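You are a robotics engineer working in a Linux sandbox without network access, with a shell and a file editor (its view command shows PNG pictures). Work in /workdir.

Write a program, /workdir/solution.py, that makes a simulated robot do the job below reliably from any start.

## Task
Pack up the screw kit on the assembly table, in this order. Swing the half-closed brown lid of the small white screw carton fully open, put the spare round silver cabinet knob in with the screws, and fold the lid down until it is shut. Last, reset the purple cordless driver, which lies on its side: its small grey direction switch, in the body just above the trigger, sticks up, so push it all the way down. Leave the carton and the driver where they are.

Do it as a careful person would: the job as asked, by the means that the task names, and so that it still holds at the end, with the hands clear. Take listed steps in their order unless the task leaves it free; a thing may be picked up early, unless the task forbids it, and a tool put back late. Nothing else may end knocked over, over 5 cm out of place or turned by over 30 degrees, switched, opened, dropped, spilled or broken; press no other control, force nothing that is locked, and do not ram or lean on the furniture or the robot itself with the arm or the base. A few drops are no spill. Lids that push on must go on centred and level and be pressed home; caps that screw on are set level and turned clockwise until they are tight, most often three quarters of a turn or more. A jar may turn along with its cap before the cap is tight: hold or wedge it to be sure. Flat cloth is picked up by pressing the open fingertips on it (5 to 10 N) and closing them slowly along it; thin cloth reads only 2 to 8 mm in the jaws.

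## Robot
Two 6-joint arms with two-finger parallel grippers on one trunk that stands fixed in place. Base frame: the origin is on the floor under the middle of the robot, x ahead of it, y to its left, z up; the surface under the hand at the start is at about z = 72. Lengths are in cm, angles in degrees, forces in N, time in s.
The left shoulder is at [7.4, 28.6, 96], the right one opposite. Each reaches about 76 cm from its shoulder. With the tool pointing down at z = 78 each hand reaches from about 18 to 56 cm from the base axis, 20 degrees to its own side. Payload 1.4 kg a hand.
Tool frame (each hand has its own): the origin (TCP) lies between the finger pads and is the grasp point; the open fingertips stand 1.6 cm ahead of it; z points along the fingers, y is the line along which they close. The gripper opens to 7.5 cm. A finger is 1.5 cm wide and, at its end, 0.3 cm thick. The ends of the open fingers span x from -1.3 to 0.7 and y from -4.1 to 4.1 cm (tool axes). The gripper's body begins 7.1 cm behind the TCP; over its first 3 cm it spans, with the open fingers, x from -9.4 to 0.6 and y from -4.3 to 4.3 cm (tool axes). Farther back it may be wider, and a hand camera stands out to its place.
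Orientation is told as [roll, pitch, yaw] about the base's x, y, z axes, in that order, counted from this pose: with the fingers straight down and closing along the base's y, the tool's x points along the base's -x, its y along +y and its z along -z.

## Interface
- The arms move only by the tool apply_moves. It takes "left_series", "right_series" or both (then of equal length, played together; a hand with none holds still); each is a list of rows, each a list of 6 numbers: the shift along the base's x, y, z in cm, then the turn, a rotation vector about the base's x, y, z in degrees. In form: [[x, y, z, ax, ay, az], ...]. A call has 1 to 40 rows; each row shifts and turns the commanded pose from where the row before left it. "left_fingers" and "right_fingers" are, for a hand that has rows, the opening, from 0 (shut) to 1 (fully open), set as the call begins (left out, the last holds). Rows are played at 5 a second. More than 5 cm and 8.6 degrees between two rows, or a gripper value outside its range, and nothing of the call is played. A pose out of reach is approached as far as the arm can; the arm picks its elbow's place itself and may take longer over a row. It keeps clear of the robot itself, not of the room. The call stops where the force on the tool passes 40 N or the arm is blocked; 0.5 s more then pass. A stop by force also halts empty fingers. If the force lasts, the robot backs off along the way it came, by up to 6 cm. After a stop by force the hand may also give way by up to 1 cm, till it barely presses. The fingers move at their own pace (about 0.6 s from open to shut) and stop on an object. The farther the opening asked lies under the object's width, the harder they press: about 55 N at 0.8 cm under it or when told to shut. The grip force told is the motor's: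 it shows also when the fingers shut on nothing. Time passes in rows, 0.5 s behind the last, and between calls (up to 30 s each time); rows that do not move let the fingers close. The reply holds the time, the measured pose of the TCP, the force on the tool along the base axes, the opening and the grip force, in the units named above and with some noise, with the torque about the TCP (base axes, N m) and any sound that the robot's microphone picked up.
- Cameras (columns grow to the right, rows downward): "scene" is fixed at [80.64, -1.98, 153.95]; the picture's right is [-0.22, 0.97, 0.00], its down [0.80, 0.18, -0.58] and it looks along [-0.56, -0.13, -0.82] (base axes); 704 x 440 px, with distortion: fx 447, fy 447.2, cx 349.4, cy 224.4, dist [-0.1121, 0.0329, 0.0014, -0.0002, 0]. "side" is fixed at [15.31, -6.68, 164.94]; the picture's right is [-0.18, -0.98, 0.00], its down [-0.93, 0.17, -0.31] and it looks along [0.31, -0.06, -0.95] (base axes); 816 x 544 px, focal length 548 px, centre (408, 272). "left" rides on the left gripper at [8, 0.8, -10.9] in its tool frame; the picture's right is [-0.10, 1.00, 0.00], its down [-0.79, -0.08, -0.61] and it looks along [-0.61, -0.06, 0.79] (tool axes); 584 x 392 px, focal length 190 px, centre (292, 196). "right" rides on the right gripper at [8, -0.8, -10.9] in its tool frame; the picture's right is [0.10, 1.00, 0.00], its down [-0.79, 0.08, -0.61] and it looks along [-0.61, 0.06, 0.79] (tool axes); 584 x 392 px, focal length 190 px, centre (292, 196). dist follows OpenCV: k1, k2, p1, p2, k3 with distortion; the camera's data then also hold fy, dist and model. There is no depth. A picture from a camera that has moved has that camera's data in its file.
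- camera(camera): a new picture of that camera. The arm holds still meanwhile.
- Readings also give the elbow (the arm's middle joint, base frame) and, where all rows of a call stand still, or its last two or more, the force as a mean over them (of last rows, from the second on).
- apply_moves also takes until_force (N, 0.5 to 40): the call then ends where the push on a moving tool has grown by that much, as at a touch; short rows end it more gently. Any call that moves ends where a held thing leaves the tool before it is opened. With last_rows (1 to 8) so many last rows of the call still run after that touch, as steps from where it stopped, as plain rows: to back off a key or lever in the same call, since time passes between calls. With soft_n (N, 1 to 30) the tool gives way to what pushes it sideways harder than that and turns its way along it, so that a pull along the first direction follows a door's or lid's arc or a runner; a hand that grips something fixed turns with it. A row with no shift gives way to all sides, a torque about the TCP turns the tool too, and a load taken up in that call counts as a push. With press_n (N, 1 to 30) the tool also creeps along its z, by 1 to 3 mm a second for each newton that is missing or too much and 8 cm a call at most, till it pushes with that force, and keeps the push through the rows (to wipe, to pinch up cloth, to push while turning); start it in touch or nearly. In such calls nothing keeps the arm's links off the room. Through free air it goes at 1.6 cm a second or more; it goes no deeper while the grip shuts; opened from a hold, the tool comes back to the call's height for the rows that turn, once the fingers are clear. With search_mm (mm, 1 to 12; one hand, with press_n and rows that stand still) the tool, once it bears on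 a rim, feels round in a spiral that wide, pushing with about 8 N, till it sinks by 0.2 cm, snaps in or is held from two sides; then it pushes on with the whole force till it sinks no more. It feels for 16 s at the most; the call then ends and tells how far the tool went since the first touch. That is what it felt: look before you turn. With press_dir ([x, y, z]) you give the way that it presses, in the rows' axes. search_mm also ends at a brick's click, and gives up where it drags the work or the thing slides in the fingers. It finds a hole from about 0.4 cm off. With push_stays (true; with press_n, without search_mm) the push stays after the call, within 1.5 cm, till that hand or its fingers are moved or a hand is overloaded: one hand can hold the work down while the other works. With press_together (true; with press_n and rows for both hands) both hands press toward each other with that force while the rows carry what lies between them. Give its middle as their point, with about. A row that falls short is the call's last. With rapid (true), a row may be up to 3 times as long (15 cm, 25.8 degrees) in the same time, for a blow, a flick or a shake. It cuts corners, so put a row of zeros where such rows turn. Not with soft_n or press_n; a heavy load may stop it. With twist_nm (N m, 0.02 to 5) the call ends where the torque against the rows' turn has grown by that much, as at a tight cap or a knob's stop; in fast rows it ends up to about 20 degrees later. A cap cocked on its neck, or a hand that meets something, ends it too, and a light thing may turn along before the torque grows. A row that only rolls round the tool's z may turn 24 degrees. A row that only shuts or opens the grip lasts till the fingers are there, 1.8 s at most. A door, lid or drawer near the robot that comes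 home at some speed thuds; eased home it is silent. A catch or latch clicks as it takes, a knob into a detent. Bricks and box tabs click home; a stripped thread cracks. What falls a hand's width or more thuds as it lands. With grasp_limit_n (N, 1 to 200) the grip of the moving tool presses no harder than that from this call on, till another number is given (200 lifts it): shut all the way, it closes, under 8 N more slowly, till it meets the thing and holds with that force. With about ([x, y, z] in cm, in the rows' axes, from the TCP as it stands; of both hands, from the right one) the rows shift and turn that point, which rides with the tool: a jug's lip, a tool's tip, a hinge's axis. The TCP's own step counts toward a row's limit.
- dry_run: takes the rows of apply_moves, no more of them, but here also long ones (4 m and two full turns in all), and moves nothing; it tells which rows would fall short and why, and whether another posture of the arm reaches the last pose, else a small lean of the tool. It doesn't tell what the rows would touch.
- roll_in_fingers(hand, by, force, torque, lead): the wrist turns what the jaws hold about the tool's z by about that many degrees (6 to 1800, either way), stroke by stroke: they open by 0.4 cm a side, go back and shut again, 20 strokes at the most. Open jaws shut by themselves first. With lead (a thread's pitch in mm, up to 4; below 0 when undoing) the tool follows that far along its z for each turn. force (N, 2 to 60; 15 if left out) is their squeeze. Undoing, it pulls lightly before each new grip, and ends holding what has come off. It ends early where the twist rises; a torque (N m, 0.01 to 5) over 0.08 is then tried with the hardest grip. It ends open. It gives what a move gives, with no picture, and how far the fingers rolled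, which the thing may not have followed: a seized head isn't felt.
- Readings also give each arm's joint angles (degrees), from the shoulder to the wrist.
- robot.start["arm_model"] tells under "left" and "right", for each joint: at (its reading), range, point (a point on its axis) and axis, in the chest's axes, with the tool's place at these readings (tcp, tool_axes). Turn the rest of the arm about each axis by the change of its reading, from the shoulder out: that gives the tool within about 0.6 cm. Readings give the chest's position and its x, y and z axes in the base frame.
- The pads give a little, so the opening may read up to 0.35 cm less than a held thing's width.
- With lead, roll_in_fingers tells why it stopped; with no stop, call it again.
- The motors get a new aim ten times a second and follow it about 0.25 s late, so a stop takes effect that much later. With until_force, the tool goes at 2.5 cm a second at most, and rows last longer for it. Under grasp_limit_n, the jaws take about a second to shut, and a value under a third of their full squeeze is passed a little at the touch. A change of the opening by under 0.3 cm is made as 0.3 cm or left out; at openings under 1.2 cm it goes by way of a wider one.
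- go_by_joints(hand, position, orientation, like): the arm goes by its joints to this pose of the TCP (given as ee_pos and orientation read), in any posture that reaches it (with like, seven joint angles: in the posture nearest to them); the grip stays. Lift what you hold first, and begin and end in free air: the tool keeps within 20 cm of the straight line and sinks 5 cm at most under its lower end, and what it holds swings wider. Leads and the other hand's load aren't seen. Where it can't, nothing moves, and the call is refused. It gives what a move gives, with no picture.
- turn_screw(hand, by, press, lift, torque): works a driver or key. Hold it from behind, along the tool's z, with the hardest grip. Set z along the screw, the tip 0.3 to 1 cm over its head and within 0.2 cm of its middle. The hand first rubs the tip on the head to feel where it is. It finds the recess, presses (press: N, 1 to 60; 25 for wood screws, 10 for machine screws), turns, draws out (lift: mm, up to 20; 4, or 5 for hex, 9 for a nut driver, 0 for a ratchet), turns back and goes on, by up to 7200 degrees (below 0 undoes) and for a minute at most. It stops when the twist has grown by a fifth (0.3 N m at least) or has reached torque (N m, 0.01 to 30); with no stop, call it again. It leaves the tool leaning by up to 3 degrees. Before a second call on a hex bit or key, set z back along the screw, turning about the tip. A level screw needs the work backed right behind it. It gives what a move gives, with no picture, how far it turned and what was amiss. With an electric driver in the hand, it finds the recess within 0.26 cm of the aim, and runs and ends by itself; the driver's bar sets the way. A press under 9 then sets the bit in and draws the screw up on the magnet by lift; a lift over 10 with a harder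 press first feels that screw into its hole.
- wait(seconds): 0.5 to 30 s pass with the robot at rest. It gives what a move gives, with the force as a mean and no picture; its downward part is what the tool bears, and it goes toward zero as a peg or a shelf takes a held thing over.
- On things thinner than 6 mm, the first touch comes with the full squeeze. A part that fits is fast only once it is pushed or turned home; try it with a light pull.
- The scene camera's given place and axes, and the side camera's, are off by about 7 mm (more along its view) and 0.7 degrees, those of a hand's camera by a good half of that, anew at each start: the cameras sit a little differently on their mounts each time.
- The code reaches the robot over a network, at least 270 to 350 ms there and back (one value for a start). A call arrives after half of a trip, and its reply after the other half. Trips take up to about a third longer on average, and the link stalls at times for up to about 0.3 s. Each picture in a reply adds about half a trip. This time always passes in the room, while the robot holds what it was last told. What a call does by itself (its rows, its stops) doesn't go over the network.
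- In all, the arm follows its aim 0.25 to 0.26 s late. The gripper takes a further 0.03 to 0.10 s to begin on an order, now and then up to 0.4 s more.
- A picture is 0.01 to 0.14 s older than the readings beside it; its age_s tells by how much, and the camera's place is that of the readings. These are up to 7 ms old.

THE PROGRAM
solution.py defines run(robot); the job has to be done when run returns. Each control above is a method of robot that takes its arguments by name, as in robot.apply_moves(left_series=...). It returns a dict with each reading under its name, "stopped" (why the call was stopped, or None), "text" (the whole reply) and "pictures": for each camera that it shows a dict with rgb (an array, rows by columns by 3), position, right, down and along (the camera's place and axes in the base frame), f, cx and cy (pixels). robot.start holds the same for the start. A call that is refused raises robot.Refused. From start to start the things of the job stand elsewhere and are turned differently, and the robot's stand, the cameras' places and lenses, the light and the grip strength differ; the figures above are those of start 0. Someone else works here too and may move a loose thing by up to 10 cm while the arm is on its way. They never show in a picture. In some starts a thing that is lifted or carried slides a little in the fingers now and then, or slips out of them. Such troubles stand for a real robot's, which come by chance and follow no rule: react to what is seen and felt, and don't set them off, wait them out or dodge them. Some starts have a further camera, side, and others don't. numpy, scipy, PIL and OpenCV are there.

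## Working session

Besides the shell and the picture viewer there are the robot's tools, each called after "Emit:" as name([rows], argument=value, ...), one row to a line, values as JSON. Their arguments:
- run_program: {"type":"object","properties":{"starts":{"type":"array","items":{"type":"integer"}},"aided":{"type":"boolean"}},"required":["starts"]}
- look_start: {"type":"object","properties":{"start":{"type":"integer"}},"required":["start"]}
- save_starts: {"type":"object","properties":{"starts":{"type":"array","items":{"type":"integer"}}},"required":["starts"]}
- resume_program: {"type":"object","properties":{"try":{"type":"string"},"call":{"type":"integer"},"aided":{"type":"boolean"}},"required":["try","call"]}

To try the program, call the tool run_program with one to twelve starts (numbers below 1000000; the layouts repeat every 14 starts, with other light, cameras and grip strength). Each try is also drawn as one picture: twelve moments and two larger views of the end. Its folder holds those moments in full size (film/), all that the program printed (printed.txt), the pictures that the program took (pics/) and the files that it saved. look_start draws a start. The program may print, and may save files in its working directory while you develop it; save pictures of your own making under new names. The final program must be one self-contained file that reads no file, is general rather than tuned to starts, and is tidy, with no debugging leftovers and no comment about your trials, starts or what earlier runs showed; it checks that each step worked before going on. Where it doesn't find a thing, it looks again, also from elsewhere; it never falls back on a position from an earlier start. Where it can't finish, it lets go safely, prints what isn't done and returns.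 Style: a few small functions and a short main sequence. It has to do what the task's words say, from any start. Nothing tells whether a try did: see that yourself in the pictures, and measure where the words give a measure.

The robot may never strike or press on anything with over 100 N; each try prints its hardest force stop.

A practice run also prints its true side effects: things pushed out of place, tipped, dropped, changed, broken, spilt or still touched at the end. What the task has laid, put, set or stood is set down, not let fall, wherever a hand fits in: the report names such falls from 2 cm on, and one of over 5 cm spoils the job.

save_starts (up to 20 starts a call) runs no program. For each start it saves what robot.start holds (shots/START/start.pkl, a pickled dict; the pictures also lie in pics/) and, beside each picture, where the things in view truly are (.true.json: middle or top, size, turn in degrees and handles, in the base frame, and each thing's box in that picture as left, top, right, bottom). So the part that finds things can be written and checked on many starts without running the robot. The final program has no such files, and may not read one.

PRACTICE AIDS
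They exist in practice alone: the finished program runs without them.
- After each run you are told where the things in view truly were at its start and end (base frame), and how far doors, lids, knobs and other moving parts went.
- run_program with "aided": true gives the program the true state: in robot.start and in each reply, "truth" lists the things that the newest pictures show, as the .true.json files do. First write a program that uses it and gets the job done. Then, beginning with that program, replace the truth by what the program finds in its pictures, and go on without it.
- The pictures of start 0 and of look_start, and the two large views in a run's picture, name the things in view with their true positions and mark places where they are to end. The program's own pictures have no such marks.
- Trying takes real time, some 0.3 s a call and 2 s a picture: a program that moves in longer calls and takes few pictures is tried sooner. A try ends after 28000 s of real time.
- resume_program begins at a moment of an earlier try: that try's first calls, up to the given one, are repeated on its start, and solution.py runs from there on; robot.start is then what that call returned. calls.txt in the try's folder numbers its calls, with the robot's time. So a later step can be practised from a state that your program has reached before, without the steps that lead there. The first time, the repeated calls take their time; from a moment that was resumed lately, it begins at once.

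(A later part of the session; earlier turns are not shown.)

```bash
cd /workdir && ls && wc -l src/* && cat build.sh && cat src/a_geom.py src/b_model.py
```

```text
build.sh
pics
runs
shots
solution.py
src
start0
tools
view
   49 src/a_geom.py
  122 src/b_model.py
  199 src/c_arm.py
  167 src/d_see.py
   45 src/e_eyes.py
   94 src/f_things.py
  133 src/g_bench.py
  247 src/h_steps.py
  109 src/t_dbg.py
 1165 total
#!/bin/sh
cd /workdir
if [ "$1" = final ]; then cat src/[a-s]_*.py > solution.py; else cat src/[a-t]_*.py > solution.py; fi
python3 -c "import solution" && wc -l solution.py
"""Pack up the screw kit: open the carton, put the knob in, shut the lid, reset the driver's switch.

Lengths are in cm and angles in degrees. Things are modelled as convex parts, which serve both to
find them in the pictures and to keep the hands clear of them.
"""
import copy
from collections import namedtuple
from itertools import product

import cv2
import numpy as np
from scipy import ndimage
from scipy.optimize import least_squares
from scipy.spatial import ConvexHull
from scipy.spatial.transform import Rotation

TABLE = 72.0
X, Y, Z = np.eye(3)
DOWN = np.diag([-1.0, 1.0, -1.0])


class Trouble(Exception):
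    """A step cannot go on as planned."""


def turn(vector):
    """Rotation matrices of rotation vectors."""
    vector = np.asarray(vector, float)
    matrices = Rotation.from_rotvec(vector.reshape(-1, 3), degrees=True).as_matrix()
    return matrices.reshape(vector.shape + (3,))


def about(axis, angle):
    return turn(np.asarray(angle, float)[..., None] * axis)


def polar(angle):
    """The sine and the cosine of an angle."""
    return np.sin(np.radians(angle)), np.cos(np.radians(angle))


def norm(vectors):
    return np.linalg.norm(vectors, axis=-1)


def grid(*axes):
    return np.array(list(product(*axes)), float)


# ---------------------------------------------------------------- shapes

class Part:
    """A convex solid of one colour."""

    def __init__(self, name, colour, corners):
        self.name, self.colour, self.corners = name, colour, np.asarray(corners, float)
        self.planes = np.unique(ConvexHull(self.corners).equations.round(4), axis=0)

    def placed(self, rotation, shift):
        part = copy.copy(self)
        normals = self.planes[:, :3] @ rotation.T
        part.corners = self.corners @ rotation.T + shift
        part.planes = np.c_[normals, self.planes[:, 3] - normals @ shift]
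        return part

    def distance(self, points):
        return (points @ self.planes[:, :3].T + self.planes[:, 3]).max(-1)

    def entry(self, eye, rays):
        """At what multiple of each ray from the eye the solid begins; infinity for a miss."""
        slope = rays @ self.planes[:, :3].T + 1e-12
        crossing = -(self.planes[:, :3] @ eye + self.planes[:, 3]) / slope
        enter = np.where(slope < 0, crossing, 0).max(-1)
        leave = np.where(slope > 0, crossing, np.inf).min(-1)
        return np.where(enter < leave, enter, np.inf)


def lathe(axis, centre, *profile):
    """Corners of a round solid from its (place along the axis, radius) pairs."""
    ring = about(axis, np.arange(0, 360, 18)) @ np.roll(axis, 1)
    return np.concatenate([centre + at * axis + radius * ring for at, radius in profile])


def block(xs, ys, zs, bevel):
    """Corners of a box with bevelled edges."""
    x, y, z = np.add([xs, ys, zs], [bevel, -bevel])
    return np.r_[grid(xs, y, z), grid(x, ys, z), grid(x, y, zs)]


def section(y, left, right, half, bevel=0.27):
    """Corners of a bevelled cross-section at some y."""
    return np.r_[grid((left, right), [y], (bevel - half, half - bevel)),
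                 grid((left + bevel, right - bevel), [y], (-half, half))]


def moved(parts, rotation, shift):
    return [part.placed(rotation, np.asarray(shift, float)) for part in parts]


HINGE = np.array([-5.0, 0.0, 7.6])
LID_OPEN = 170.0
FLAP_RADIUS = 10.2
BOX = [Part("wall", "white", grid((4.85, 5), (-6, 6), (0, 7.5))),
       Part("wall", "white", grid((-5, -4.85), (-6, 6), (0, 7.5))),
       Part("wall", "white", grid((-5, 5), (5.85, 6), (0, 7.5))),
       Part("wall", "white", grid((-5, 5), (-6, -5.85), (0, 7.5))),
       Part("floor", "dark", grid((-4.85, 4.85), (-5.85, 5.85), (0, 0.2)))]
LID = [Part("lid", "brown", grid((0, 10.1), (-6, 6), (-0.05, 0.05))),
       Part("flap", "white", grid((10.1, 10.2), (-5.7, 5.7), (-2, 0)))]
KNOB = [Part("head", "steel", lathe(Z, 0, (0, 1.0), (0.15, 1.48), (0.35, 1.6), (0.85, 1.4), (1.5, 0.57))),
        Part("stem", "steel", lathe(Z, 0, (1.5, 0.57), (2.6, 0.57))),
        Part("flange", "steel", lathe(Z, 0, (2.6, 0.9), (2.7, 0.9)))]
# The driver's origin is the switch's middle; its x runs along the bit and its y toward the motor.
DRIVER = [Part("motor", "purple", lathe(X, 3.39 * Y, (-4.41, 2.26), (-3.05, 2.88), (6.44, 2.88), (7.65, 2.33))),
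          Part("cap", "white", lathe(X, 3.39 * Y, (-5.56, 2.24), (-4.41, 2.24))),
          Part("collar", "purple", lathe(X, 3.39 * Y, (8.02, 2.4), (9.92, 1.95))),
          Part("chuck", "dark", lathe(X, 3.39 * Y, (9.92, 1.19), (12.9, 0.8))),
          Part("neck", "white", np.r_[section(1.6, -2.64, 1.61, 1.55), section(-2.52, -1.94, 1.68, 1.45)]),
          Part("handle", "white", np.r_[section(-2.52, -1.94, 1.68, 1.45), section(-9.4, -2.86, 0.86, 1.4)]),
          Part("trigger", "steel", block((1.44, 3.57), (-2.69, -0.31), (-0.82, 0.82), 0.2)),
          Part("foot", "purple", block((-3.94, 6.05), (-11.24, -9.4), (-3, 3), 0.4)),
          Part("rail", "purple", grid((-3.66, 5.59), (-12.02, -11.24), (-3, 3))),
          Part("battery", "white", block((-4.32, 6.68), (-16.47, -12.02), (-3.6, 3.6), 0.5))]
SWITCH = [Part("switch", "steel", lathe(Z, 0, (0, 0.44), (1.62, 0.44)))]
SWITCH_TRAVEL = 0.8
FURNITURE = [Part("table", None, grid((0, 150), (-150, 150), (0, TABLE))),
             Part("chest", None, grid((-10, 16), (-45, 45), (0, 88)))]


def stand(parts, pose):
    """The parts of a thing at pose = (x, y, z, yaw, state); z is the table's height under it."""
    return moved(parts, about(Z, pose[3]), pose[:3])


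def on_thing(pose, points):
    """Base coordinates of points given in a thing's own frame."""
    return np.asarray(points, float) @ about(Z, pose[3]).T + pose[:3]


def carton_parts(pose):
    """The carton's x runs from the hinge to the front, and its state is the lid's angle."""
    return stand(BOX + moved(LID, about(Y, -pose[4]), HINGE), pose)


def knob_parts(pose):
    """The knob's state is how far its stem leans from upright toward its x."""
    parts = moved(moved(KNOB, np.eye(3), -Z), about(Y, pose[4]), 0 * Z)
    return stand(moved(parts, np.eye(3), -Z * min(part.corners[:, 2].min() for part in parts)), pose)


def driver_parts(pose):
    """The driver's state is how far its switch sticks up."""
    return stand(moved(DRIVER + moved(SWITCH, np.eye(3), pose[4] * Z), about(X, -2.4), 3.1 * Z), pose)


def on_arc(carton, radius, angle, along=0.0):
    """Points at some distance and angle from the carton's hinge."""
    sin, cos = polar(angle)
    return on_thing(carton, HINGE + np.stack(np.broadcast_arrays(radius * cos, along, radius * sin), -1))


def middle_of(parts):
    corners = np.concatenate([part.corners for part in parts])
    return (corners.min(0) + corners.max(0)) / 2


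def hidden(point, eyes, parts):
    """From which of the eyes the parts hide a point."""
    return np.min([part.entry(point, eyes - point) for part in parts], axis=0) < 1
```

```bash
cd /workdir && cat src/c_arm.py
```

```text
# ---------------------------------------------------------------- arms

SHOULDER_OUT, SHOULDER_UP, UPPER_ARM, FOREARM, WRIST_LINK = 2.0, 96.0, 26.39, 25.23, 7.41
WRIST_TO_TIP = np.array([4.42, 0.0, 18.22])
TCP_TO_TIP = 1.6
OPENING = 7.5
# Azimuth, shoulder, elbow bend, wrist pitch, wrist yaw and roll.
JOINT_LOW = np.array([-110, -60, 12, -74, -80, -118])
JOINT_HIGH = np.array([110, 118, 150, 101.7, 80, 118])

# Balls (x, y, z, radius) that fill the hand, from the tip of the shut fingers, in tool axes.
FINGER = np.array([(0.4, 0.1, -0.2, 0.2), (-0.5, 0.1, -0.2, 0.2), (0.3, 0.25, -1.5, 0.35),
                   (-1.6, 0.25, -1.5, 0.35), (0.2, 0.45, -3, 0.5), (-1.4, 0.45, -3, 0.5),
                   (-3, 0.45, -3, 0.5), (0, 0.9, -4.8, 0.8), (-2.2, 0.9, -4.8, 0.8),
                   (-4.4, 0.9, -4.8, 0.8), (-0.3, 1.5, -6.5, 1.1), (-3.3, 1.5, -6.5, 1.1),
                   (-6, 1.5, -6.5, 1.1), (-8.8, 1.3, -7.4, 1.1), (-0.3, 2.3, -8.2, 1.1),
                   (-4.5, 2.3, -8.2, 1.1), (-8.8, 2.3, -8.2, 1.1)])
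BODY = np.r_[grid((-8.2, -4.5, -0.8), (-3.6, 0, 3.6), [-10.2], [1.6]),
             grid((1, 3, 5), [0], [-13.8], [1]),
             [(8.6, 0, -13.7, 2.5), (-4.5, 0, -14.5, 3.3), (-4.5, 0, -20, 5), (-4.5, 0, -26, 5)]]


CAMERA = np.array([8.0, 0.0, -12.5])
LOAD = np.array([(0, 0, 0.2, 2.0)])


def balls(gap, behind=0.0):
    """The hand with its fingers at some gap, from some way behind the tip on."""
    finger = FINGER + [0, gap / 2, 0, 0]
    hand = np.r_[finger, finger * [1, -1, 1, 1], BODY]
    return hand[-hand[:, 2] >= behind]


def clearance(tips, axes, hand, parts):
    """The least room between the parts and the hand's balls, for each pose."""
    points = tips[..., None, :] + hand[:, :3] @ np.swapaxes(axes, -1, -2)
    return np.min([(part.distance(points) - hand[:, 3]).min(-1) for part in parts], axis=0)


def lowest_corner(axes):
    """From the tip of the shut fingers to where they first meet something level."""
    corners = grid((-0.55, 0.55), (-0.15, 0.15), [0]) @ np.swapaxes(axes, -1, -2)
    weights = np.exp(-corners[..., 2:] / 0.15)
    return (corners * weights).sum(-2) / weights.sum(-2)


def angle_between(first, second):
    return np.degrees(np.arccos(np.clip(((first * second).sum((-1, -2)) - 1) / 2, -1, 1)))


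def slant(directions):
    """The angle between directions and straight down."""
    return np.degrees(np.arctan2(norm(directions[..., :2]), -directions[..., 2]))


def wrist_axes(azimuth, tilt, yaw, roll):
    """Tool axes for a tool that leans outward by tilt, sideways by yaw, and is then rolled."""
    return about(Z, azimuth) @ about(Y, -tilt) @ about(X, yaw) @ about(Z, roll) @ DOWN


def steps(poses, shift, swing):
    """Cut the straight ways between (tip, axes) poses into short steps."""
    result = []
    for (tip0, axes0), (tip1, axes1) in zip(poses, poses[1:]):
        spin = Rotation.from_matrix(axes1 @ axes0.T).as_rotvec(degrees=True)
        count = int(max(norm(tip1 - tip0) / shift, norm(spin) / swing) + 0.999) or 1
        result += [(tip0 + (tip1 - tip0) * part, turn(spin * part) @ axes0)
                   for part in np.arange(1, count + 1) / count]
    return result


class Arm:
    """One arm. Its poses are (tip, axes): the point between the fingertips, and the tool's axes."""

    def __init__(self, robot, name):
        self.robot, self.name, self.reading = robot, name, robot.start
        first_joint = robot.start["arm_model"][name]["point"][0]
        self.base = np.add(first_joint, robot.start["chest position"]) * [1, 1, 0]
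        self.side = np.sign(self.base[1])
        self.loaded = False

    def read(self, what):
        return np.array(self.reading[f"{self.name}_{what}"], float)

    @property
    def pose(self):
        axes = Rotation.from_euler("xyz", self.read("orientation"), degrees=True).as_matrix() @ DOWN
        return self.read("ee_pos") + TCP_TO_TIP * axes[:, 2], axes

    @property
    def gap(self):
        return float(self.read("finger_gap"))

    def azimuth(self, point):
        return np.degrees(np.arctan2(point[..., 1] - self.base[1], point[..., 0] - self.base[0]))

    def joints(self, tips, axes):
        """Inverse kinematics; the elbow's bend comes out negative where a pose is too far."""
        wrist = tips - axes @ WRIST_TO_TIP
        azimuth = self.azimuth(wrist)
        local = about(Z, -azimuth) @ axes @ DOWN
        tilt = np.degrees(np.arctan2(-local[..., 0, 2], local[..., 2, 2]))
        yaw = np.degrees(np.arcsin(np.clip(-local[..., 1, 2], -1, 1)))
        roll = np.degrees(np.arctan2(local[..., 1, 0], local[..., 1, 1]))
        sin, cos = polar(tilt)
        out = norm((wrist - self.base)[..., :2]) - SHOULDER_OUT - WRIST_LINK * sin
        up = wrist[..., 2] - SHOULDER_UP + WRIST_LINK * cos
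        cosine = (out ** 2 + up ** 2 - UPPER_ARM ** 2 - FOREARM ** 2) / (2 * UPPER_ARM * FOREARM)
        bend = np.degrees(np.arccos(np.clip(cosine, -1, 1))) - 100 * np.maximum(cosine - 1, 0)
        sin, cos = polar(bend)
        shoulder = np.degrees(np.arctan2(out, up) - np.arctan2(FOREARM * sin, UPPER_ARM + FOREARM * cos))
        return np.stack([azimuth, shoulder, bend, 180 - tilt - shoulder - bend, yaw, roll], -1)

    def forward(self, joints):
        azimuth, shoulder, bend, pitch, yaw, roll = np.moveaxis(joints, -1, 0)
        sin, cos = polar(np.stack([shoulder, shoulder + bend, shoulder + bend + pitch], -1))
        links = [UPPER_ARM, FOREARM, WRIST_LINK]
        out, up = SHOULDER_OUT + sin @ links, SHOULDER_UP + cos @ links
        wrist = self.base + out[..., None] * (about(Z, azimuth) @ X) + up[..., None] * Z
        axes = wrist_axes(azimuth, 180 - shoulder - bend - pitch, yaw, roll)
        return wrist + axes @ WRIST_TO_TIP, axes

    def slack(self, tips, axes):
        """How many degrees the joints keep from their ends at these poses."""
        joints = self.joints(tips, axes)
        return np.minimum(joints - JOINT_LOW, JOINT_HIGH - joints).min(-1)

    def attitudes(self, point):
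        """A spread of tool axes with which this arm might work at a point."""
        tilt, yaw, roll = grid(range(-30, 71, 5), range(-60, 61, 10), range(-120, 121, 10)).T
        return wrist_axes(np.full_like(tilt, self.azimuth(point)), tilt, yaw, roll)

    def play(self, poses, gap=None, rest=0, **options):
        """Play a row for each pose, and some rows at rest. Tells whether nothing stopped the hand.

        The rows count from where the hand is read to be, which makes up for the arm's sag.
        """
        rows = []
        for (tip0, axes0), (tip1, axes1) in zip([self.pose] + poses, poses):
            shift = tip1 - tip0 - TCP_TO_TIP * (axes1 - axes0)[:, 2]
            rows.append([*shift, *Rotation.from_matrix(axes1 @ axes0.T).as_rotvec(degrees=True)])
        rows = np.array(rows + [[0] * 6] * rest, float).tolist()
        if gap is not None:
            options[f"{self.name}_fingers"] = float(np.clip(gap / OPENING, 0, 1))
        for first in range(0, len(rows), 40):
            self.reading = self.robot.apply_moves(**{f"{self.name}_series": rows[first:first + 40]}, **options)
            if self.reading["stopped"]:
                return False
        return True

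    def move(self, poses, step=1.5, **options):
        """Go straight from pose to pose."""
        return self.play(steps([self.pose] + list(poses), step, min(4 * step, 7)), **options)

    def settle(self, goal, tolerance=0.2, tries=4):
        """Close in on a pose in free air."""
        for _ in range(tries):
            if norm(goal[0] - self.pose[0]) > tolerance and not self.move([goal], 1, rest=1):
                raise Trouble(f"the {self.name} hand was stopped")
        if norm(goal[0] - self.pose[0]) > tolerance + 0.8:
            raise Trouble(f"the {self.name} hand does not get to its place")

    def grip(self, gap, **options):
        self.play([], gap=gap, rest=5, **options)

    def route(self, goal, hand, parts):
        """Poses that lead to the goal by the joints, lifted over the parts as far as needed."""
        first, last = self.joints(*self.pose), self.joints(*goal)
        part = np.linspace(0, 1, 81)[:, None]
        raised = np.minimum(1, 5 * np.minimum(part, 1 - part))
        best = (-np.inf, None)
        for lift, fold, wait in product((0, 6, 12, 20, 30, 45), (0, 25, -12), (0, 0.15)):
            across = np.clip((part - wait) / (1 - 2 * wait), 0, 1)
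            joints = first + (last - first) * across + raised * [0, -lift - fold / 2, fold, 0, 0, 0]
            tips, axes = self.forward(np.clip(joints, JOINT_LOW + 3 * raised, JOINT_HIGH - 3 * raised))
            room = clearance(tips, axes, hand, parts)
            wanted = np.min([room[end] + 0.3 * norm(tips - tips[end]) for end in (0, -1)], axis=0)
            score = min((room - np.minimum(wanted, 3)).min(), -0.2) - (lift + abs(fold) / 2 + 10 * wait) / 100
            if score > best[0]:
                best = score, list(zip(tips, axes))
        self.route_score = best[0]
        return best[1]

    def travel(self, goal, parts, gap=None):
        """Go through the air to the goal."""
        hand = np.r_[balls(max(self.gap, gap or 0)), LOAD[:self.loaded]]
        poses, kept = self.route(goal, hand, parts), [self.pose]
        for pose, after in zip(poses[1:], poses[2:]):
            if len(steps([kept[-1], after], 3, 7)) > 1:
                kept.append(pose)
        if not self.play(steps(kept + [goal], 3, 7), gap=gap) or norm(self.pose[0] - goal[0]) > 4:
            raise Trouble(f"the {self.name} hand was held up on its way")

    def park(self, parts):
        goal = self.forward(np.array([self.side * 35, -10, 95, 80, 0, 0.0]))
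        if norm(self.pose[0] - goal[0]) > 4:
            self.travel(goal, parts, None if self.loaded else OPENING)
```

```bash
cd /workdir && cat src/d_see.py src/e_eyes.py
```

```text
# ---------------------------------------------------------------- pictures

# Bounds on lightness, warmth and purpleness: logarithms, counted from the table's own colour.
COLOURS = {"table": [(-1.3, 0.35), (-0.1, 0.1), (-0.06, 0.07)],
           "brown": [(-1.2, 0.2), (0.1, 0.4), (-0.07, 0.07)],
           "white": [(-1.2, 9), (-9, -0.1), (-0.04, 0.13)],
           "steel": [(-1.4, 9), (-9, -0.08), (-0.04, 0.13)],
           "purple": [(-9, 9), (-0.7, -0.05), (0.15, 0.6)],
           "dark": [(-9, -0.5), (-9, 9), (-9, 9)]}
SOFTNESS = np.array([0.2, 0.06, 0.03])
WORK_AREA = grid(range(35, 76, 2), range(-30, 31, 2), [TABLE])


def sample(image, pixels):
    """An image's values at pixels given in an array of shape (rows, columns, 2)."""
    return cv2.remap(image, pixels.astype(np.float32), None, cv2.INTER_LINEAR)


class View:
    """One picture with its camera. Errors of the camera's pose are turns about the pivot."""

    def __init__(self, picture):
        self.eye = np.array(picture["position"], float)
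        self.axes = Rotation.from_matrix(np.transpose([picture[key] for key in ("right", "down", "along")])).as_matrix()
        self.focal = np.array([picture["f"], picture.get("fy", picture["f"])], float)
        self.centre = np.array([picture["cx"], picture["cy"]]) - 0.5
        self.distortion = picture.get("dist", np.zeros(5))
        self.pivot, self.wobble = self.eye, 0.7
        self.rgb = picture["rgb"]
        red, green, blue = np.log(self.rgb.astype(np.float32) + 8).transpose(2, 0, 1)
        self.shades = np.dstack([(red + green + blue) / 3, red - blue, (red + blue) / 2 - green])
        self.free = np.ones(self.rgb.shape[:2], np.float32)

    def project(self, points):
        local = (points - self.eye) @ self.axes
        x, y = np.moveaxis(local[..., :2] / np.maximum(local[..., 2:], 0.1), -1, 0)
        k1, k2, p1, p2, k3 = self.distortion
        square = np.minimum(x * x + y * y, 2)
        gain = 1 + square * (k1 + square * (k2 + square * k3)) + 2 * (p1 * y + p2 * x)
        return np.stack([x * gain + p2 * square, y * gain + p1 * square], -1) * self.focal + self.centre

    def turned(self, spin):
        view, rotation = copy.copy(self), turn(spin)
        view.axes, view.eye = rotation @ self.axes, self.pivot + rotation @ (self.eye - self.pivot)
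        return view

    def shows(self, pixels):
        return sample(self.free, pixels[None])[0] > 0.99

    def table_colour(self):
        """The commonest warm colour where the work area is."""
        pixels = self.project(WORK_AREA)
        shades = sample(self.shades, pixels[None])[0][self.shows(pixels)]
        shades = shades[shades[:, 0] > np.median(shades[:, 0]) - 0.3]
        return np.median(shades[shades[:, 1] > np.percentile(shades[:, 1], 75) - 0.12], axis=0)

    def sort_colours(self, table):
        """For each colour, a map from -1 (surely not) to 1 (surely), with 0 where the view is blocked."""
        shades = cv2.GaussianBlur(self.shades, (0, 0), 0.8) - table
        self.colours = {}
        for name, bounds in COLOURS.items():
            low, high = np.transpose(bounds)
            margin = (np.minimum(shades - low, high - shades) / SOFTNESS).min(-1)
            self.colours[name] = (np.clip(margin, -1, 1) * self.free).astype(np.float32)


def patches(view, parts, cells=26):
    """Points that cover the parts as the view sees them, and a rim round them, with their colours."""
    corners = np.concatenate([part.corners for part in parts])
    middle = middle_of(parts)
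    across = np.linalg.svd([middle - view.eye])[2][1:]
    reach = 1.15 * np.abs((corners - middle) @ across.T).max() + 0.5
    rays = middle - view.eye + grid(*[np.linspace(-reach, reach, cells)] * 2) @ across
    depths = np.array([part.entry(view.eye, rays) for part in parts])
    hit = np.isfinite(depths.min(0))
    kept = ndimage.binary_dilation(hit.reshape(cells, cells), iterations=2).ravel()
    points = view.eye + rays * np.where(hit, depths.min(0), 1)[:, None]
    colours = np.where(hit, np.array([part.colour for part in parts])[depths.argmin(0)], "table")
    return points[kept], colours[kept]


def colour_scores(view, parts, shifts):
    """How well the picture's colours agree with the parts, from -1 to 1, for each shift of them."""
    points, colours = patches(view, parts)
    pixels = view.project(points + shifts[:, None])
    return sum(sample(view.colours[name], pixels[:, colours == name]).sum(1) for name in set(colours)) / len(points)


def best_match(view, shape, poses, reach, count=7):
    """The best by colour of some poses, each shifted about on the table, as (score, pose)."""
    shifts = grid(*[np.linspace(-reach, reach, count)] * 2, [0])
    scores = np.array([colour_scores(view, shape(pose), shifts) for pose in poses])
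    which, shift = np.unravel_index(scores.argmax(), scores.shape)
    return scores.max(), poses[which] + np.r_[shifts[shift], 0, 0]


def blobs(view, colour, height, size, count):
    """The clearest spots of one colour and about one size at some height."""
    places = grid(np.arange(20, 90, 0.5), np.arange(-50, 50, 0.5), [height]).reshape(140, 200, 3)
    plan = np.maximum(sample(view.colours[colour], view.project(places)), 0)
    response = ndimage.gaussian_filter(plan, size / 2) - 0.8 * ndimage.gaussian_filter(plan, size * 1.2)
    peaks = (response == ndimage.maximum_filter(response, int(2 * size))) & (response > 0.1)
    return places[peaks][np.argsort(-response[peaks])[:count]]


def outline(view, parts, spacing=4):
    """Points on the parts' visible outlines, each as two corners and a share of the way between."""
    corners = np.concatenate([part.corners for part in parts])
    pixels, offset, found = view.project(corners), 0, []
    for part in parts:
        ring = offset + cv2.convexHull(np.float32(pixels[offset:offset + len(part.corners)]), returnPoints=False)[:, 0]
        offset += len(part.corners)
        lengths = np.r_[0, np.cumsum(norm(pixels[np.roll(ring, -1)] - pixels[ring]))]
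        places = np.interp(np.arange(spacing / 2, min(lengths[-1], 2000), spacing), lengths, np.arange(len(lengths)))
        found += [(ring[int(at)], ring[(int(at) + 1) % len(ring)], at % 1) for at in places]
    first, second, share = np.reshape(found, (-1, 3)).T
    first, second = first.astype(int), second.astype(int)
    rays = corners[first] + share[:, None] * (corners[second] - corners[first]) - view.eye
    blocked = np.min([part.entry(view.eye, rays) for part in parts], axis=0) < 1 - 0.4 / norm(rays)
    seen = ~blocked & view.shows(view.project(rays + view.eye))
    return first[seen], second[seen], share[seen, None]


def edge_offsets(view, pixels, normals, reach):
    """For each pixel, how far along its normal the likeliest edge lies, and how clear it is."""
    along = np.arange(-reach - 1, reach + 1.1, 0.25)
    line = pixels[:, None] + along[:, None] * normals[:, None]
    beside = (normals[:, ::-1] * [1, -1])[:, None]
    profile = sum(sample(view.shades, line + step * beside) for step in (-1.5, 0, 1.5)) / 3
    slope = 4 * norm(ndimage.gaussian_filter1d(profile, 3, axis=1, order=1) * [1, 1.5, 2])
    peaks = (slope == ndimage.maximum_filter1d(slope, 3, axis=1)) & (np.abs(along) <= reach)
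    strength = np.clip((slope - 0.01) / 0.05, 0, 1) * peaks
    best = (strength * np.exp(-0.7 * (along / reach) ** 2)).argmax(1)
    return along[best], strength[np.arange(len(best)), best]


def fit_edges(view, shape, pose, spread, reaches=(7, 5, 4, 3, 2, 2)):
    """Fit a thing's outlines to the picture's edges, letting the camera turn a little as well.

    Returns the pose, the turned view and the share of the outlines that found an edge.
    """
    spread = np.r_[spread, [view.wobble] * 3]
    change = np.zeros(len(spread))
    for reach in reaches:
        first, second, share = outline(view.turned(change[5:] * spread[5:]), shape(pose + (change * spread)[:5]))
        if len(share) < 12:
            return pose, view, 0.0

        def pixels(change, ahead=0.0):
            corners = np.concatenate([part.corners for part in shape(pose + (change * spread)[:5])])
            points = corners[first] + (share + ahead) * (corners[second] - corners[first])
            return view.turned(change[5:] * spread[5:]).project(points)

        here = pixels(change)
        normals = (pixels(change, 0.01) - here)[:, ::-1] * [1, -1]
        normals /= norm(normals)[:, None] + 1e-12
        offsets, strength = edge_offsets(view, here, normals, reach)
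        slopes = np.array([((pixels(change + 0.01 * unit) - here) * normals).sum(1) * 100 for unit in np.eye(8)]).T
        step = np.zeros(8)
        for _ in range(5):
            weights = strength / (1 + (3 * (offsets - slopes @ step) / reach) ** 2) / 1.5 ** 2
            step = np.linalg.solve(slopes.T * weights @ slopes + np.eye(8), slopes.T * weights @ offsets - change)
        change += step
    support = np.mean(np.minimum(2 * strength, 1) * (np.abs(offsets - slopes @ step) < 1))
    return pose + (change * spread)[:5], view.turned(change[5:] * spread[5:]), support


class HandCamera:
    """The camera on a hand, with what has been learnt of how it really sits and points."""

    def __init__(self, arm):
        self.arm, self.brightest, self.shift = arm, 0, np.zeros(3)
        self.twist, self.wobble = np.eye(3), 3.0

    def calibrate(self, view, tip, axes):
        """Find the open fingertips, dark against the brightest that has been seen behind them."""
        self.brightest = np.maximum(self.brightest, view.shades[..., 0])
        apexes = tip + grid([0.7], (-3.9, 3.9), [0]) @ axes.T
        seen = []
        for column, row in view.project(apexes).astype(int):
            window = self.brightest[row - 20:row + 25, column - 20:column + 21]
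            finger, ground = np.percentile(window, [3, 70])
            spots = ndimage.label(window < np.log((np.exp(finger) + np.exp(ground)) / 2))[0]
            rows, columns = np.nonzero(spots == np.argmax(np.bincount(spots[-1], weights=spots[-1] > 0)))
            if ground - finger < 0.7 or rows.min() == 0:
                return
            seen.append([column - 20 + columns[rows <= rows.min() + 1].mean(), row - 20 + rows.min() - 0.5])
        fit = least_squares(lambda shift: np.r_[(view.project(apexes - axes @ shift) - seen).ravel(), shift / 0.4],
                            np.zeros(3))
        if fit.cost < 15:
            self.shift = fit.x

    def correct(self, view):
        """Set a fresh view's camera right, and blank out the fingers in it."""
        (tip, axes), gap = self.arm.pose, self.arm.gap
        if gap > OPENING - 0.2:
            self.calibrate(view, tip, axes)
        view.eye = view.eye + axes @ self.shift
        for finger in np.split(balls(gap)[:2 * len(FINGER)], 2):
            rim = finger[:, None, :3] + (finger[:, None, 3:] + 0.35) * np.r_[np.eye(3), -np.eye(3)]
            pixels = view.project(tip + rim.reshape(-1, 3) @ axes.T)
            cv2.fillConvexPoly(view.free, cv2.convexHull(pixels.astype(np.int32)), 0)
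        view.free[int(view.project(tip + axes @ [0.7, 0, -5.5])[1]):] = 0
        if self.arm.loaded:
            cv2.circle(view.free, view.project(tip + axes @ LOAD[0, :3]).astype(int).tolist(), int(view.focal[0] / 6), 0, -1)
        view.pivot, view.wobble = tip, self.wobble
        return view.turned(Rotation.from_matrix(self.twist).as_rotvec(degrees=True))

    def learn(self, view, fitted):
        self.twist, self.wobble = fitted.axes @ view.axes.T @ self.twist, 2.0
```

```bash
cd /workdir && cat src/f_things.py src/g_bench.py
```

```text
# ---------------------------------------------------------------- things

Sighting = namedtuple("Sighting", "pose view colour edges")


class Thing:
    """A thing on the table, with its pose as last seen.

    It is searched for by its mark, a part of a telling colour and size, in all of its stances.
    """

    name = mark = size = stances = None
    state_spread, reaches, least_colour, least_edges = 0.001, (7, 5, 4, 3, 2, 2), 0.4, 0.55

    def __init__(self):
        self.pose = None

    @property
    def parts(self):
        return [] if self.pose is None else self.shape(self.pose)

    def variants(self, pose):
        return [pose]

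    def guesses(self, view):
        """Poses that put the mark on a spot of its colour, the likeliest first."""
        poses = np.c_[np.tile([0, 0, TABLE], (len(self.stances), 1)), self.stances]
        marks = [next(part for part in self.shape(pose) if part.name == self.mark) for pose in poses]
        middles = np.array([part.corners.mean(0) for part in marks])
        found = []
        for spot in blobs(view, marks[0].colour, middles[0, 2], self.size, 6):
            on_ray = spot + (view.eye - spot) * (middles - spot)[:, 2:] / (view.eye - spot)[2]
            placed = poses + np.pad(on_ray - middles, [(0, 0), (0, 2)])
            found.append(best_match(view, self.shape, placed, 0.35 * self.size))
        return [pose for _, pose in sorted(found, key=lambda match: -match[0])[:3]]

    def fit(self, view, pose, reach):
        """Refine a pose by colours and then by edges; None if the picture does not bear it out."""
        pose = best_match(view, self.shape, [pose], reach, 21)[1]
        for scale in (1, 0.4):
            pose = best_match(view, self.shape, self.variants(pose), 0.1 * self.size * scale, 3)[1]
            turned = pose + scale * grid([0], [0], [0], (0, -5, 5, -10, 10), [0])
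            pose = best_match(view, self.shape, turned, 0.15 * self.size * scale)[1]
        pose[2] = TABLE
        pose, view, edges = fit_edges(view, self.shape, pose, [2, 2, 0.6, 5, self.state_spread], self.reaches)
        shown = view.shows(view.project(patches(view, self.shape(pose))[0])).mean()
        colour = colour_scores(view, self.shape(pose), np.zeros((1, 3)))[0] / max(shown, 0.4)
        self.last = (shown, colour, edges)
        if shown > 0.3 and colour > self.least_colour and edges > self.least_edges:
            return Sighting(pose, view, colour, edges)
        return None

    def sight(self, view, others):
        """Find the thing where it was last seen, or else anywhere in the view."""
        def believed(sighting):
            return sighting and not hidden(middle_of(self.shape(sighting.pose)), view.eye[None], others + FURNITURE)[0]

        sighting = self.pose is not None and self.fit(view, self.pose, 3.0)
        if not believed(sighting):
            sightings = [self.fit(view, pose, 0.3 * self.size) for pose in self.guesses(view)]
            sighting = max(filter(believed, sightings), key=lambda one: one.colour + one.edges, default=None)
        if sighting:
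            self.pose = sighting.pose
        return sighting


class Carton(Thing):
    name, mark, size, state_spread = "carton", "lid", 9, 5
    shape = staticmethod(carton_parts)

    @property
    def stances(self):
        return grid(range(0, 360, 15), [45 if self.pose is None else self.pose[4]])

    def variants(self, pose):
        return [np.r_[pose[:4], angle] for angle in range(0, 171, 5)]


class Knob(Thing):
    name, mark, size, reaches = "knob", "head", 3, (4, 3, 2, 2)
    least_colour, least_edges = 0.55, 0.4
    shape = staticmethod(knob_parts)
    stances = np.r_[[(0, 0), (0, 180)], grid(range(0, 360, 30), [107])]

    def variants(self, pose):
        return [np.r_[pose[:3], stance] for stance in self.stances]


class Driver(Thing):
    name, mark, size = "driver", "motor", 7
    shape = staticmethod(driver_parts)
    stances = grid(range(0, 360, 15), [SWITCH_TRAVEL])


# ---------------------------------------------------------------- the bench

# One pose of a way of working, for many ways at once, with the balls that have to clear the parts.
Stage = namedtuple("Stage", "tip axes hand parts")
HEADROOM = [Part("headroom", None, grid((20, 150), (-150, 150), (0, TABLE + 18)))]
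SURVEY_POINTS = grid((50, 62, 40), (-12, 12), [TABLE + 2])


def shortfall(value, wanted, least):
    """A penalty that grows as a margin falls short, and rules out what has less than the least."""
    return np.where(value < least, np.inf, 4 * np.maximum(1 - value / wanted, 0) ** 2)


def plan(arms, course):
    """The best way through a course as (score, arm, poses), or None.

    course(arm) gives the merits of many ways and their stages.
    """
    best = None
    for arm in arms:
        merit, stages = course(arm)
        axes = np.array([stage.axes for stage in stages])
        tips = np.array([np.broadcast_to(stage.tip, (len(merit), 3)) for stage in stages])
        scores = merit - shortfall(arm.slack(tips, axes).min(0), 8, 1.5)
        for batch in np.array_split(np.argsort(-scores), len(scores) // 100 + 1):
            if scores[batch[0]] <= (best[0] if best else -np.inf):
                break
            room = np.min([clearance(tips[at, batch], axes[at, batch], stage.hand, stage.parts)
                           for at, stage in enumerate(stages)], axis=0)
            totals = scores[batch] - shortfall(room, 1.5, 0.1)
            if totals.max() > (best[0] if best else -np.inf):
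                way = batch[totals.argmax()]
                best = totals.max(), arm, list(zip(tips[:, way], axes[:, way]))
    return best


def viewing(point, distance, parts, like=None):
    """The course of a single pose from which the hand's camera sees a point well."""
    def course(arm):
        axes = arm.attitudes(point)
        merit = -((slant(axes @ (distance * Z - CAMERA)) - 33) / 12) ** 2 - slant(axes[:, :, 2]) / 30
        merit -= angle_between(axes, arm.pose[1] if like is None else like) / 40
        return merit, [Stage(point - distance * axes[:, :, 2], axes, balls(OPENING) + [0, 0, 0, 1.5], parts)]
    return course


class Bench:
    """The robot and what it knows of the table."""

    def __init__(self, robot):
        self.robot = robot
        self.arms = [Arm(robot, "left"), Arm(robot, "right")]
        self.hand_cameras = {arm.name: HandCamera(arm) for arm in self.arms}
        self.carton, self.knob, self.driver = self.things = Carton(), Knob(), Driver()
        self.table_colours = {name: self.prepare(name, picture).table_colour()
                              for name, picture in robot.start["pictures"].items()}

    def parts(self, *without):
        return FURNITURE + [part for thing in self.things if thing not in without for part in thing.parts]

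    def parts_with_lid(self, angle, *without):
        return self.parts(self.carton, *without) + carton_parts(np.r_[self.carton.pose[:4], angle])

    def prepare(self, name, picture):
        view = View(picture)
        return self.hand_cameras[name].correct(view) if name in self.hand_cameras else view

    def view(self, name):
        view = self.prepare(name, self.robot.camera(camera=name)["pictures"][name])
        view.sort_colours(self.table_colours[name])
        return view

    def look(self, name, thing, view=None):
        """Look for a thing through a camera. Big things also show how a hand is really turned."""
        view = view or self.view(name)
        sighting = thing.sight(view, self.parts(thing) if thing is self.knob else [])
        if sighting and thing is not self.knob and name in self.hand_cameras:
            self.hand_cameras[name].learn(view, sighting.view)
        return sighting

    def plan(self, course, what, arm=None):
        way = plan([arm] if arm else self.arms, course)
        if way is None:
            raise Trouble(f"no hand can {what}")
        return way[1:]

    def park(self, *arms):
        for arm in arms or self.arms:
            arm.park(self.parts())

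    def go(self, arm, pose, gap=None):
        self.park(*[other for other in self.arms if other is not arm])
        arm.travel(pose, self.parts(self.knob) if arm.loaded else self.parts(), gap)

    def viewpoints(self):
        """The names of the cameras, each when it has a view of the table: the fixed ones first."""
        self.park()
        yield from (name for name in self.table_colours if name not in self.hand_cameras)
        for far_side, point in product((False, True), SURVEY_POINTS):
            arm = self.arms[(point[1] < 0) != far_side]
            way = None if arm.loaded else plan([arm], viewing(point, 24, self.parts() + HEADROOM))
            if way:
                self.go(arm, way[2][0], OPENING)
                yield arm.name

    def find(self, *things):
        """Search the table for things, from one place after another."""
        missing = list(things)
        for name in self.viewpoints():
            view = self.view(name)
            for thing in (self.carton, self.driver, self.knob):
                sighting = (thing in missing or self.knob in missing) and self.look(name, thing, view)
                if sighting and name in self.hand_cameras:
                    view = sighting.view
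                if sighting and thing in missing:
                    missing.remove(thing)
            if not missing:
                return
        raise Trouble(f"the {missing[0].name} is nowhere to be seen")

    def inspect(self, arm, thing, like=None):
        """See a thing from close by with a hand, held like the given axes if it can be."""
        for distance in (15, 20, 17):
            course = viewing(middle_of(thing.parts), distance, self.parts(self.knob) if arm.loaded else self.parts(), like)
            self.go(arm, self.plan(course, f"see the {thing.name}", arm)[1][0], None if arm.loaded else OPENING)
            before, sighting = thing.pose, self.look(arm.name, thing)
            if sighting and norm(thing.pose[:2] - before[:2]) < 5:
                return sighting
            if not sighting:
                self.find(thing)
        raise Trouble(f"the {thing.name} cannot be made out from close by")
```

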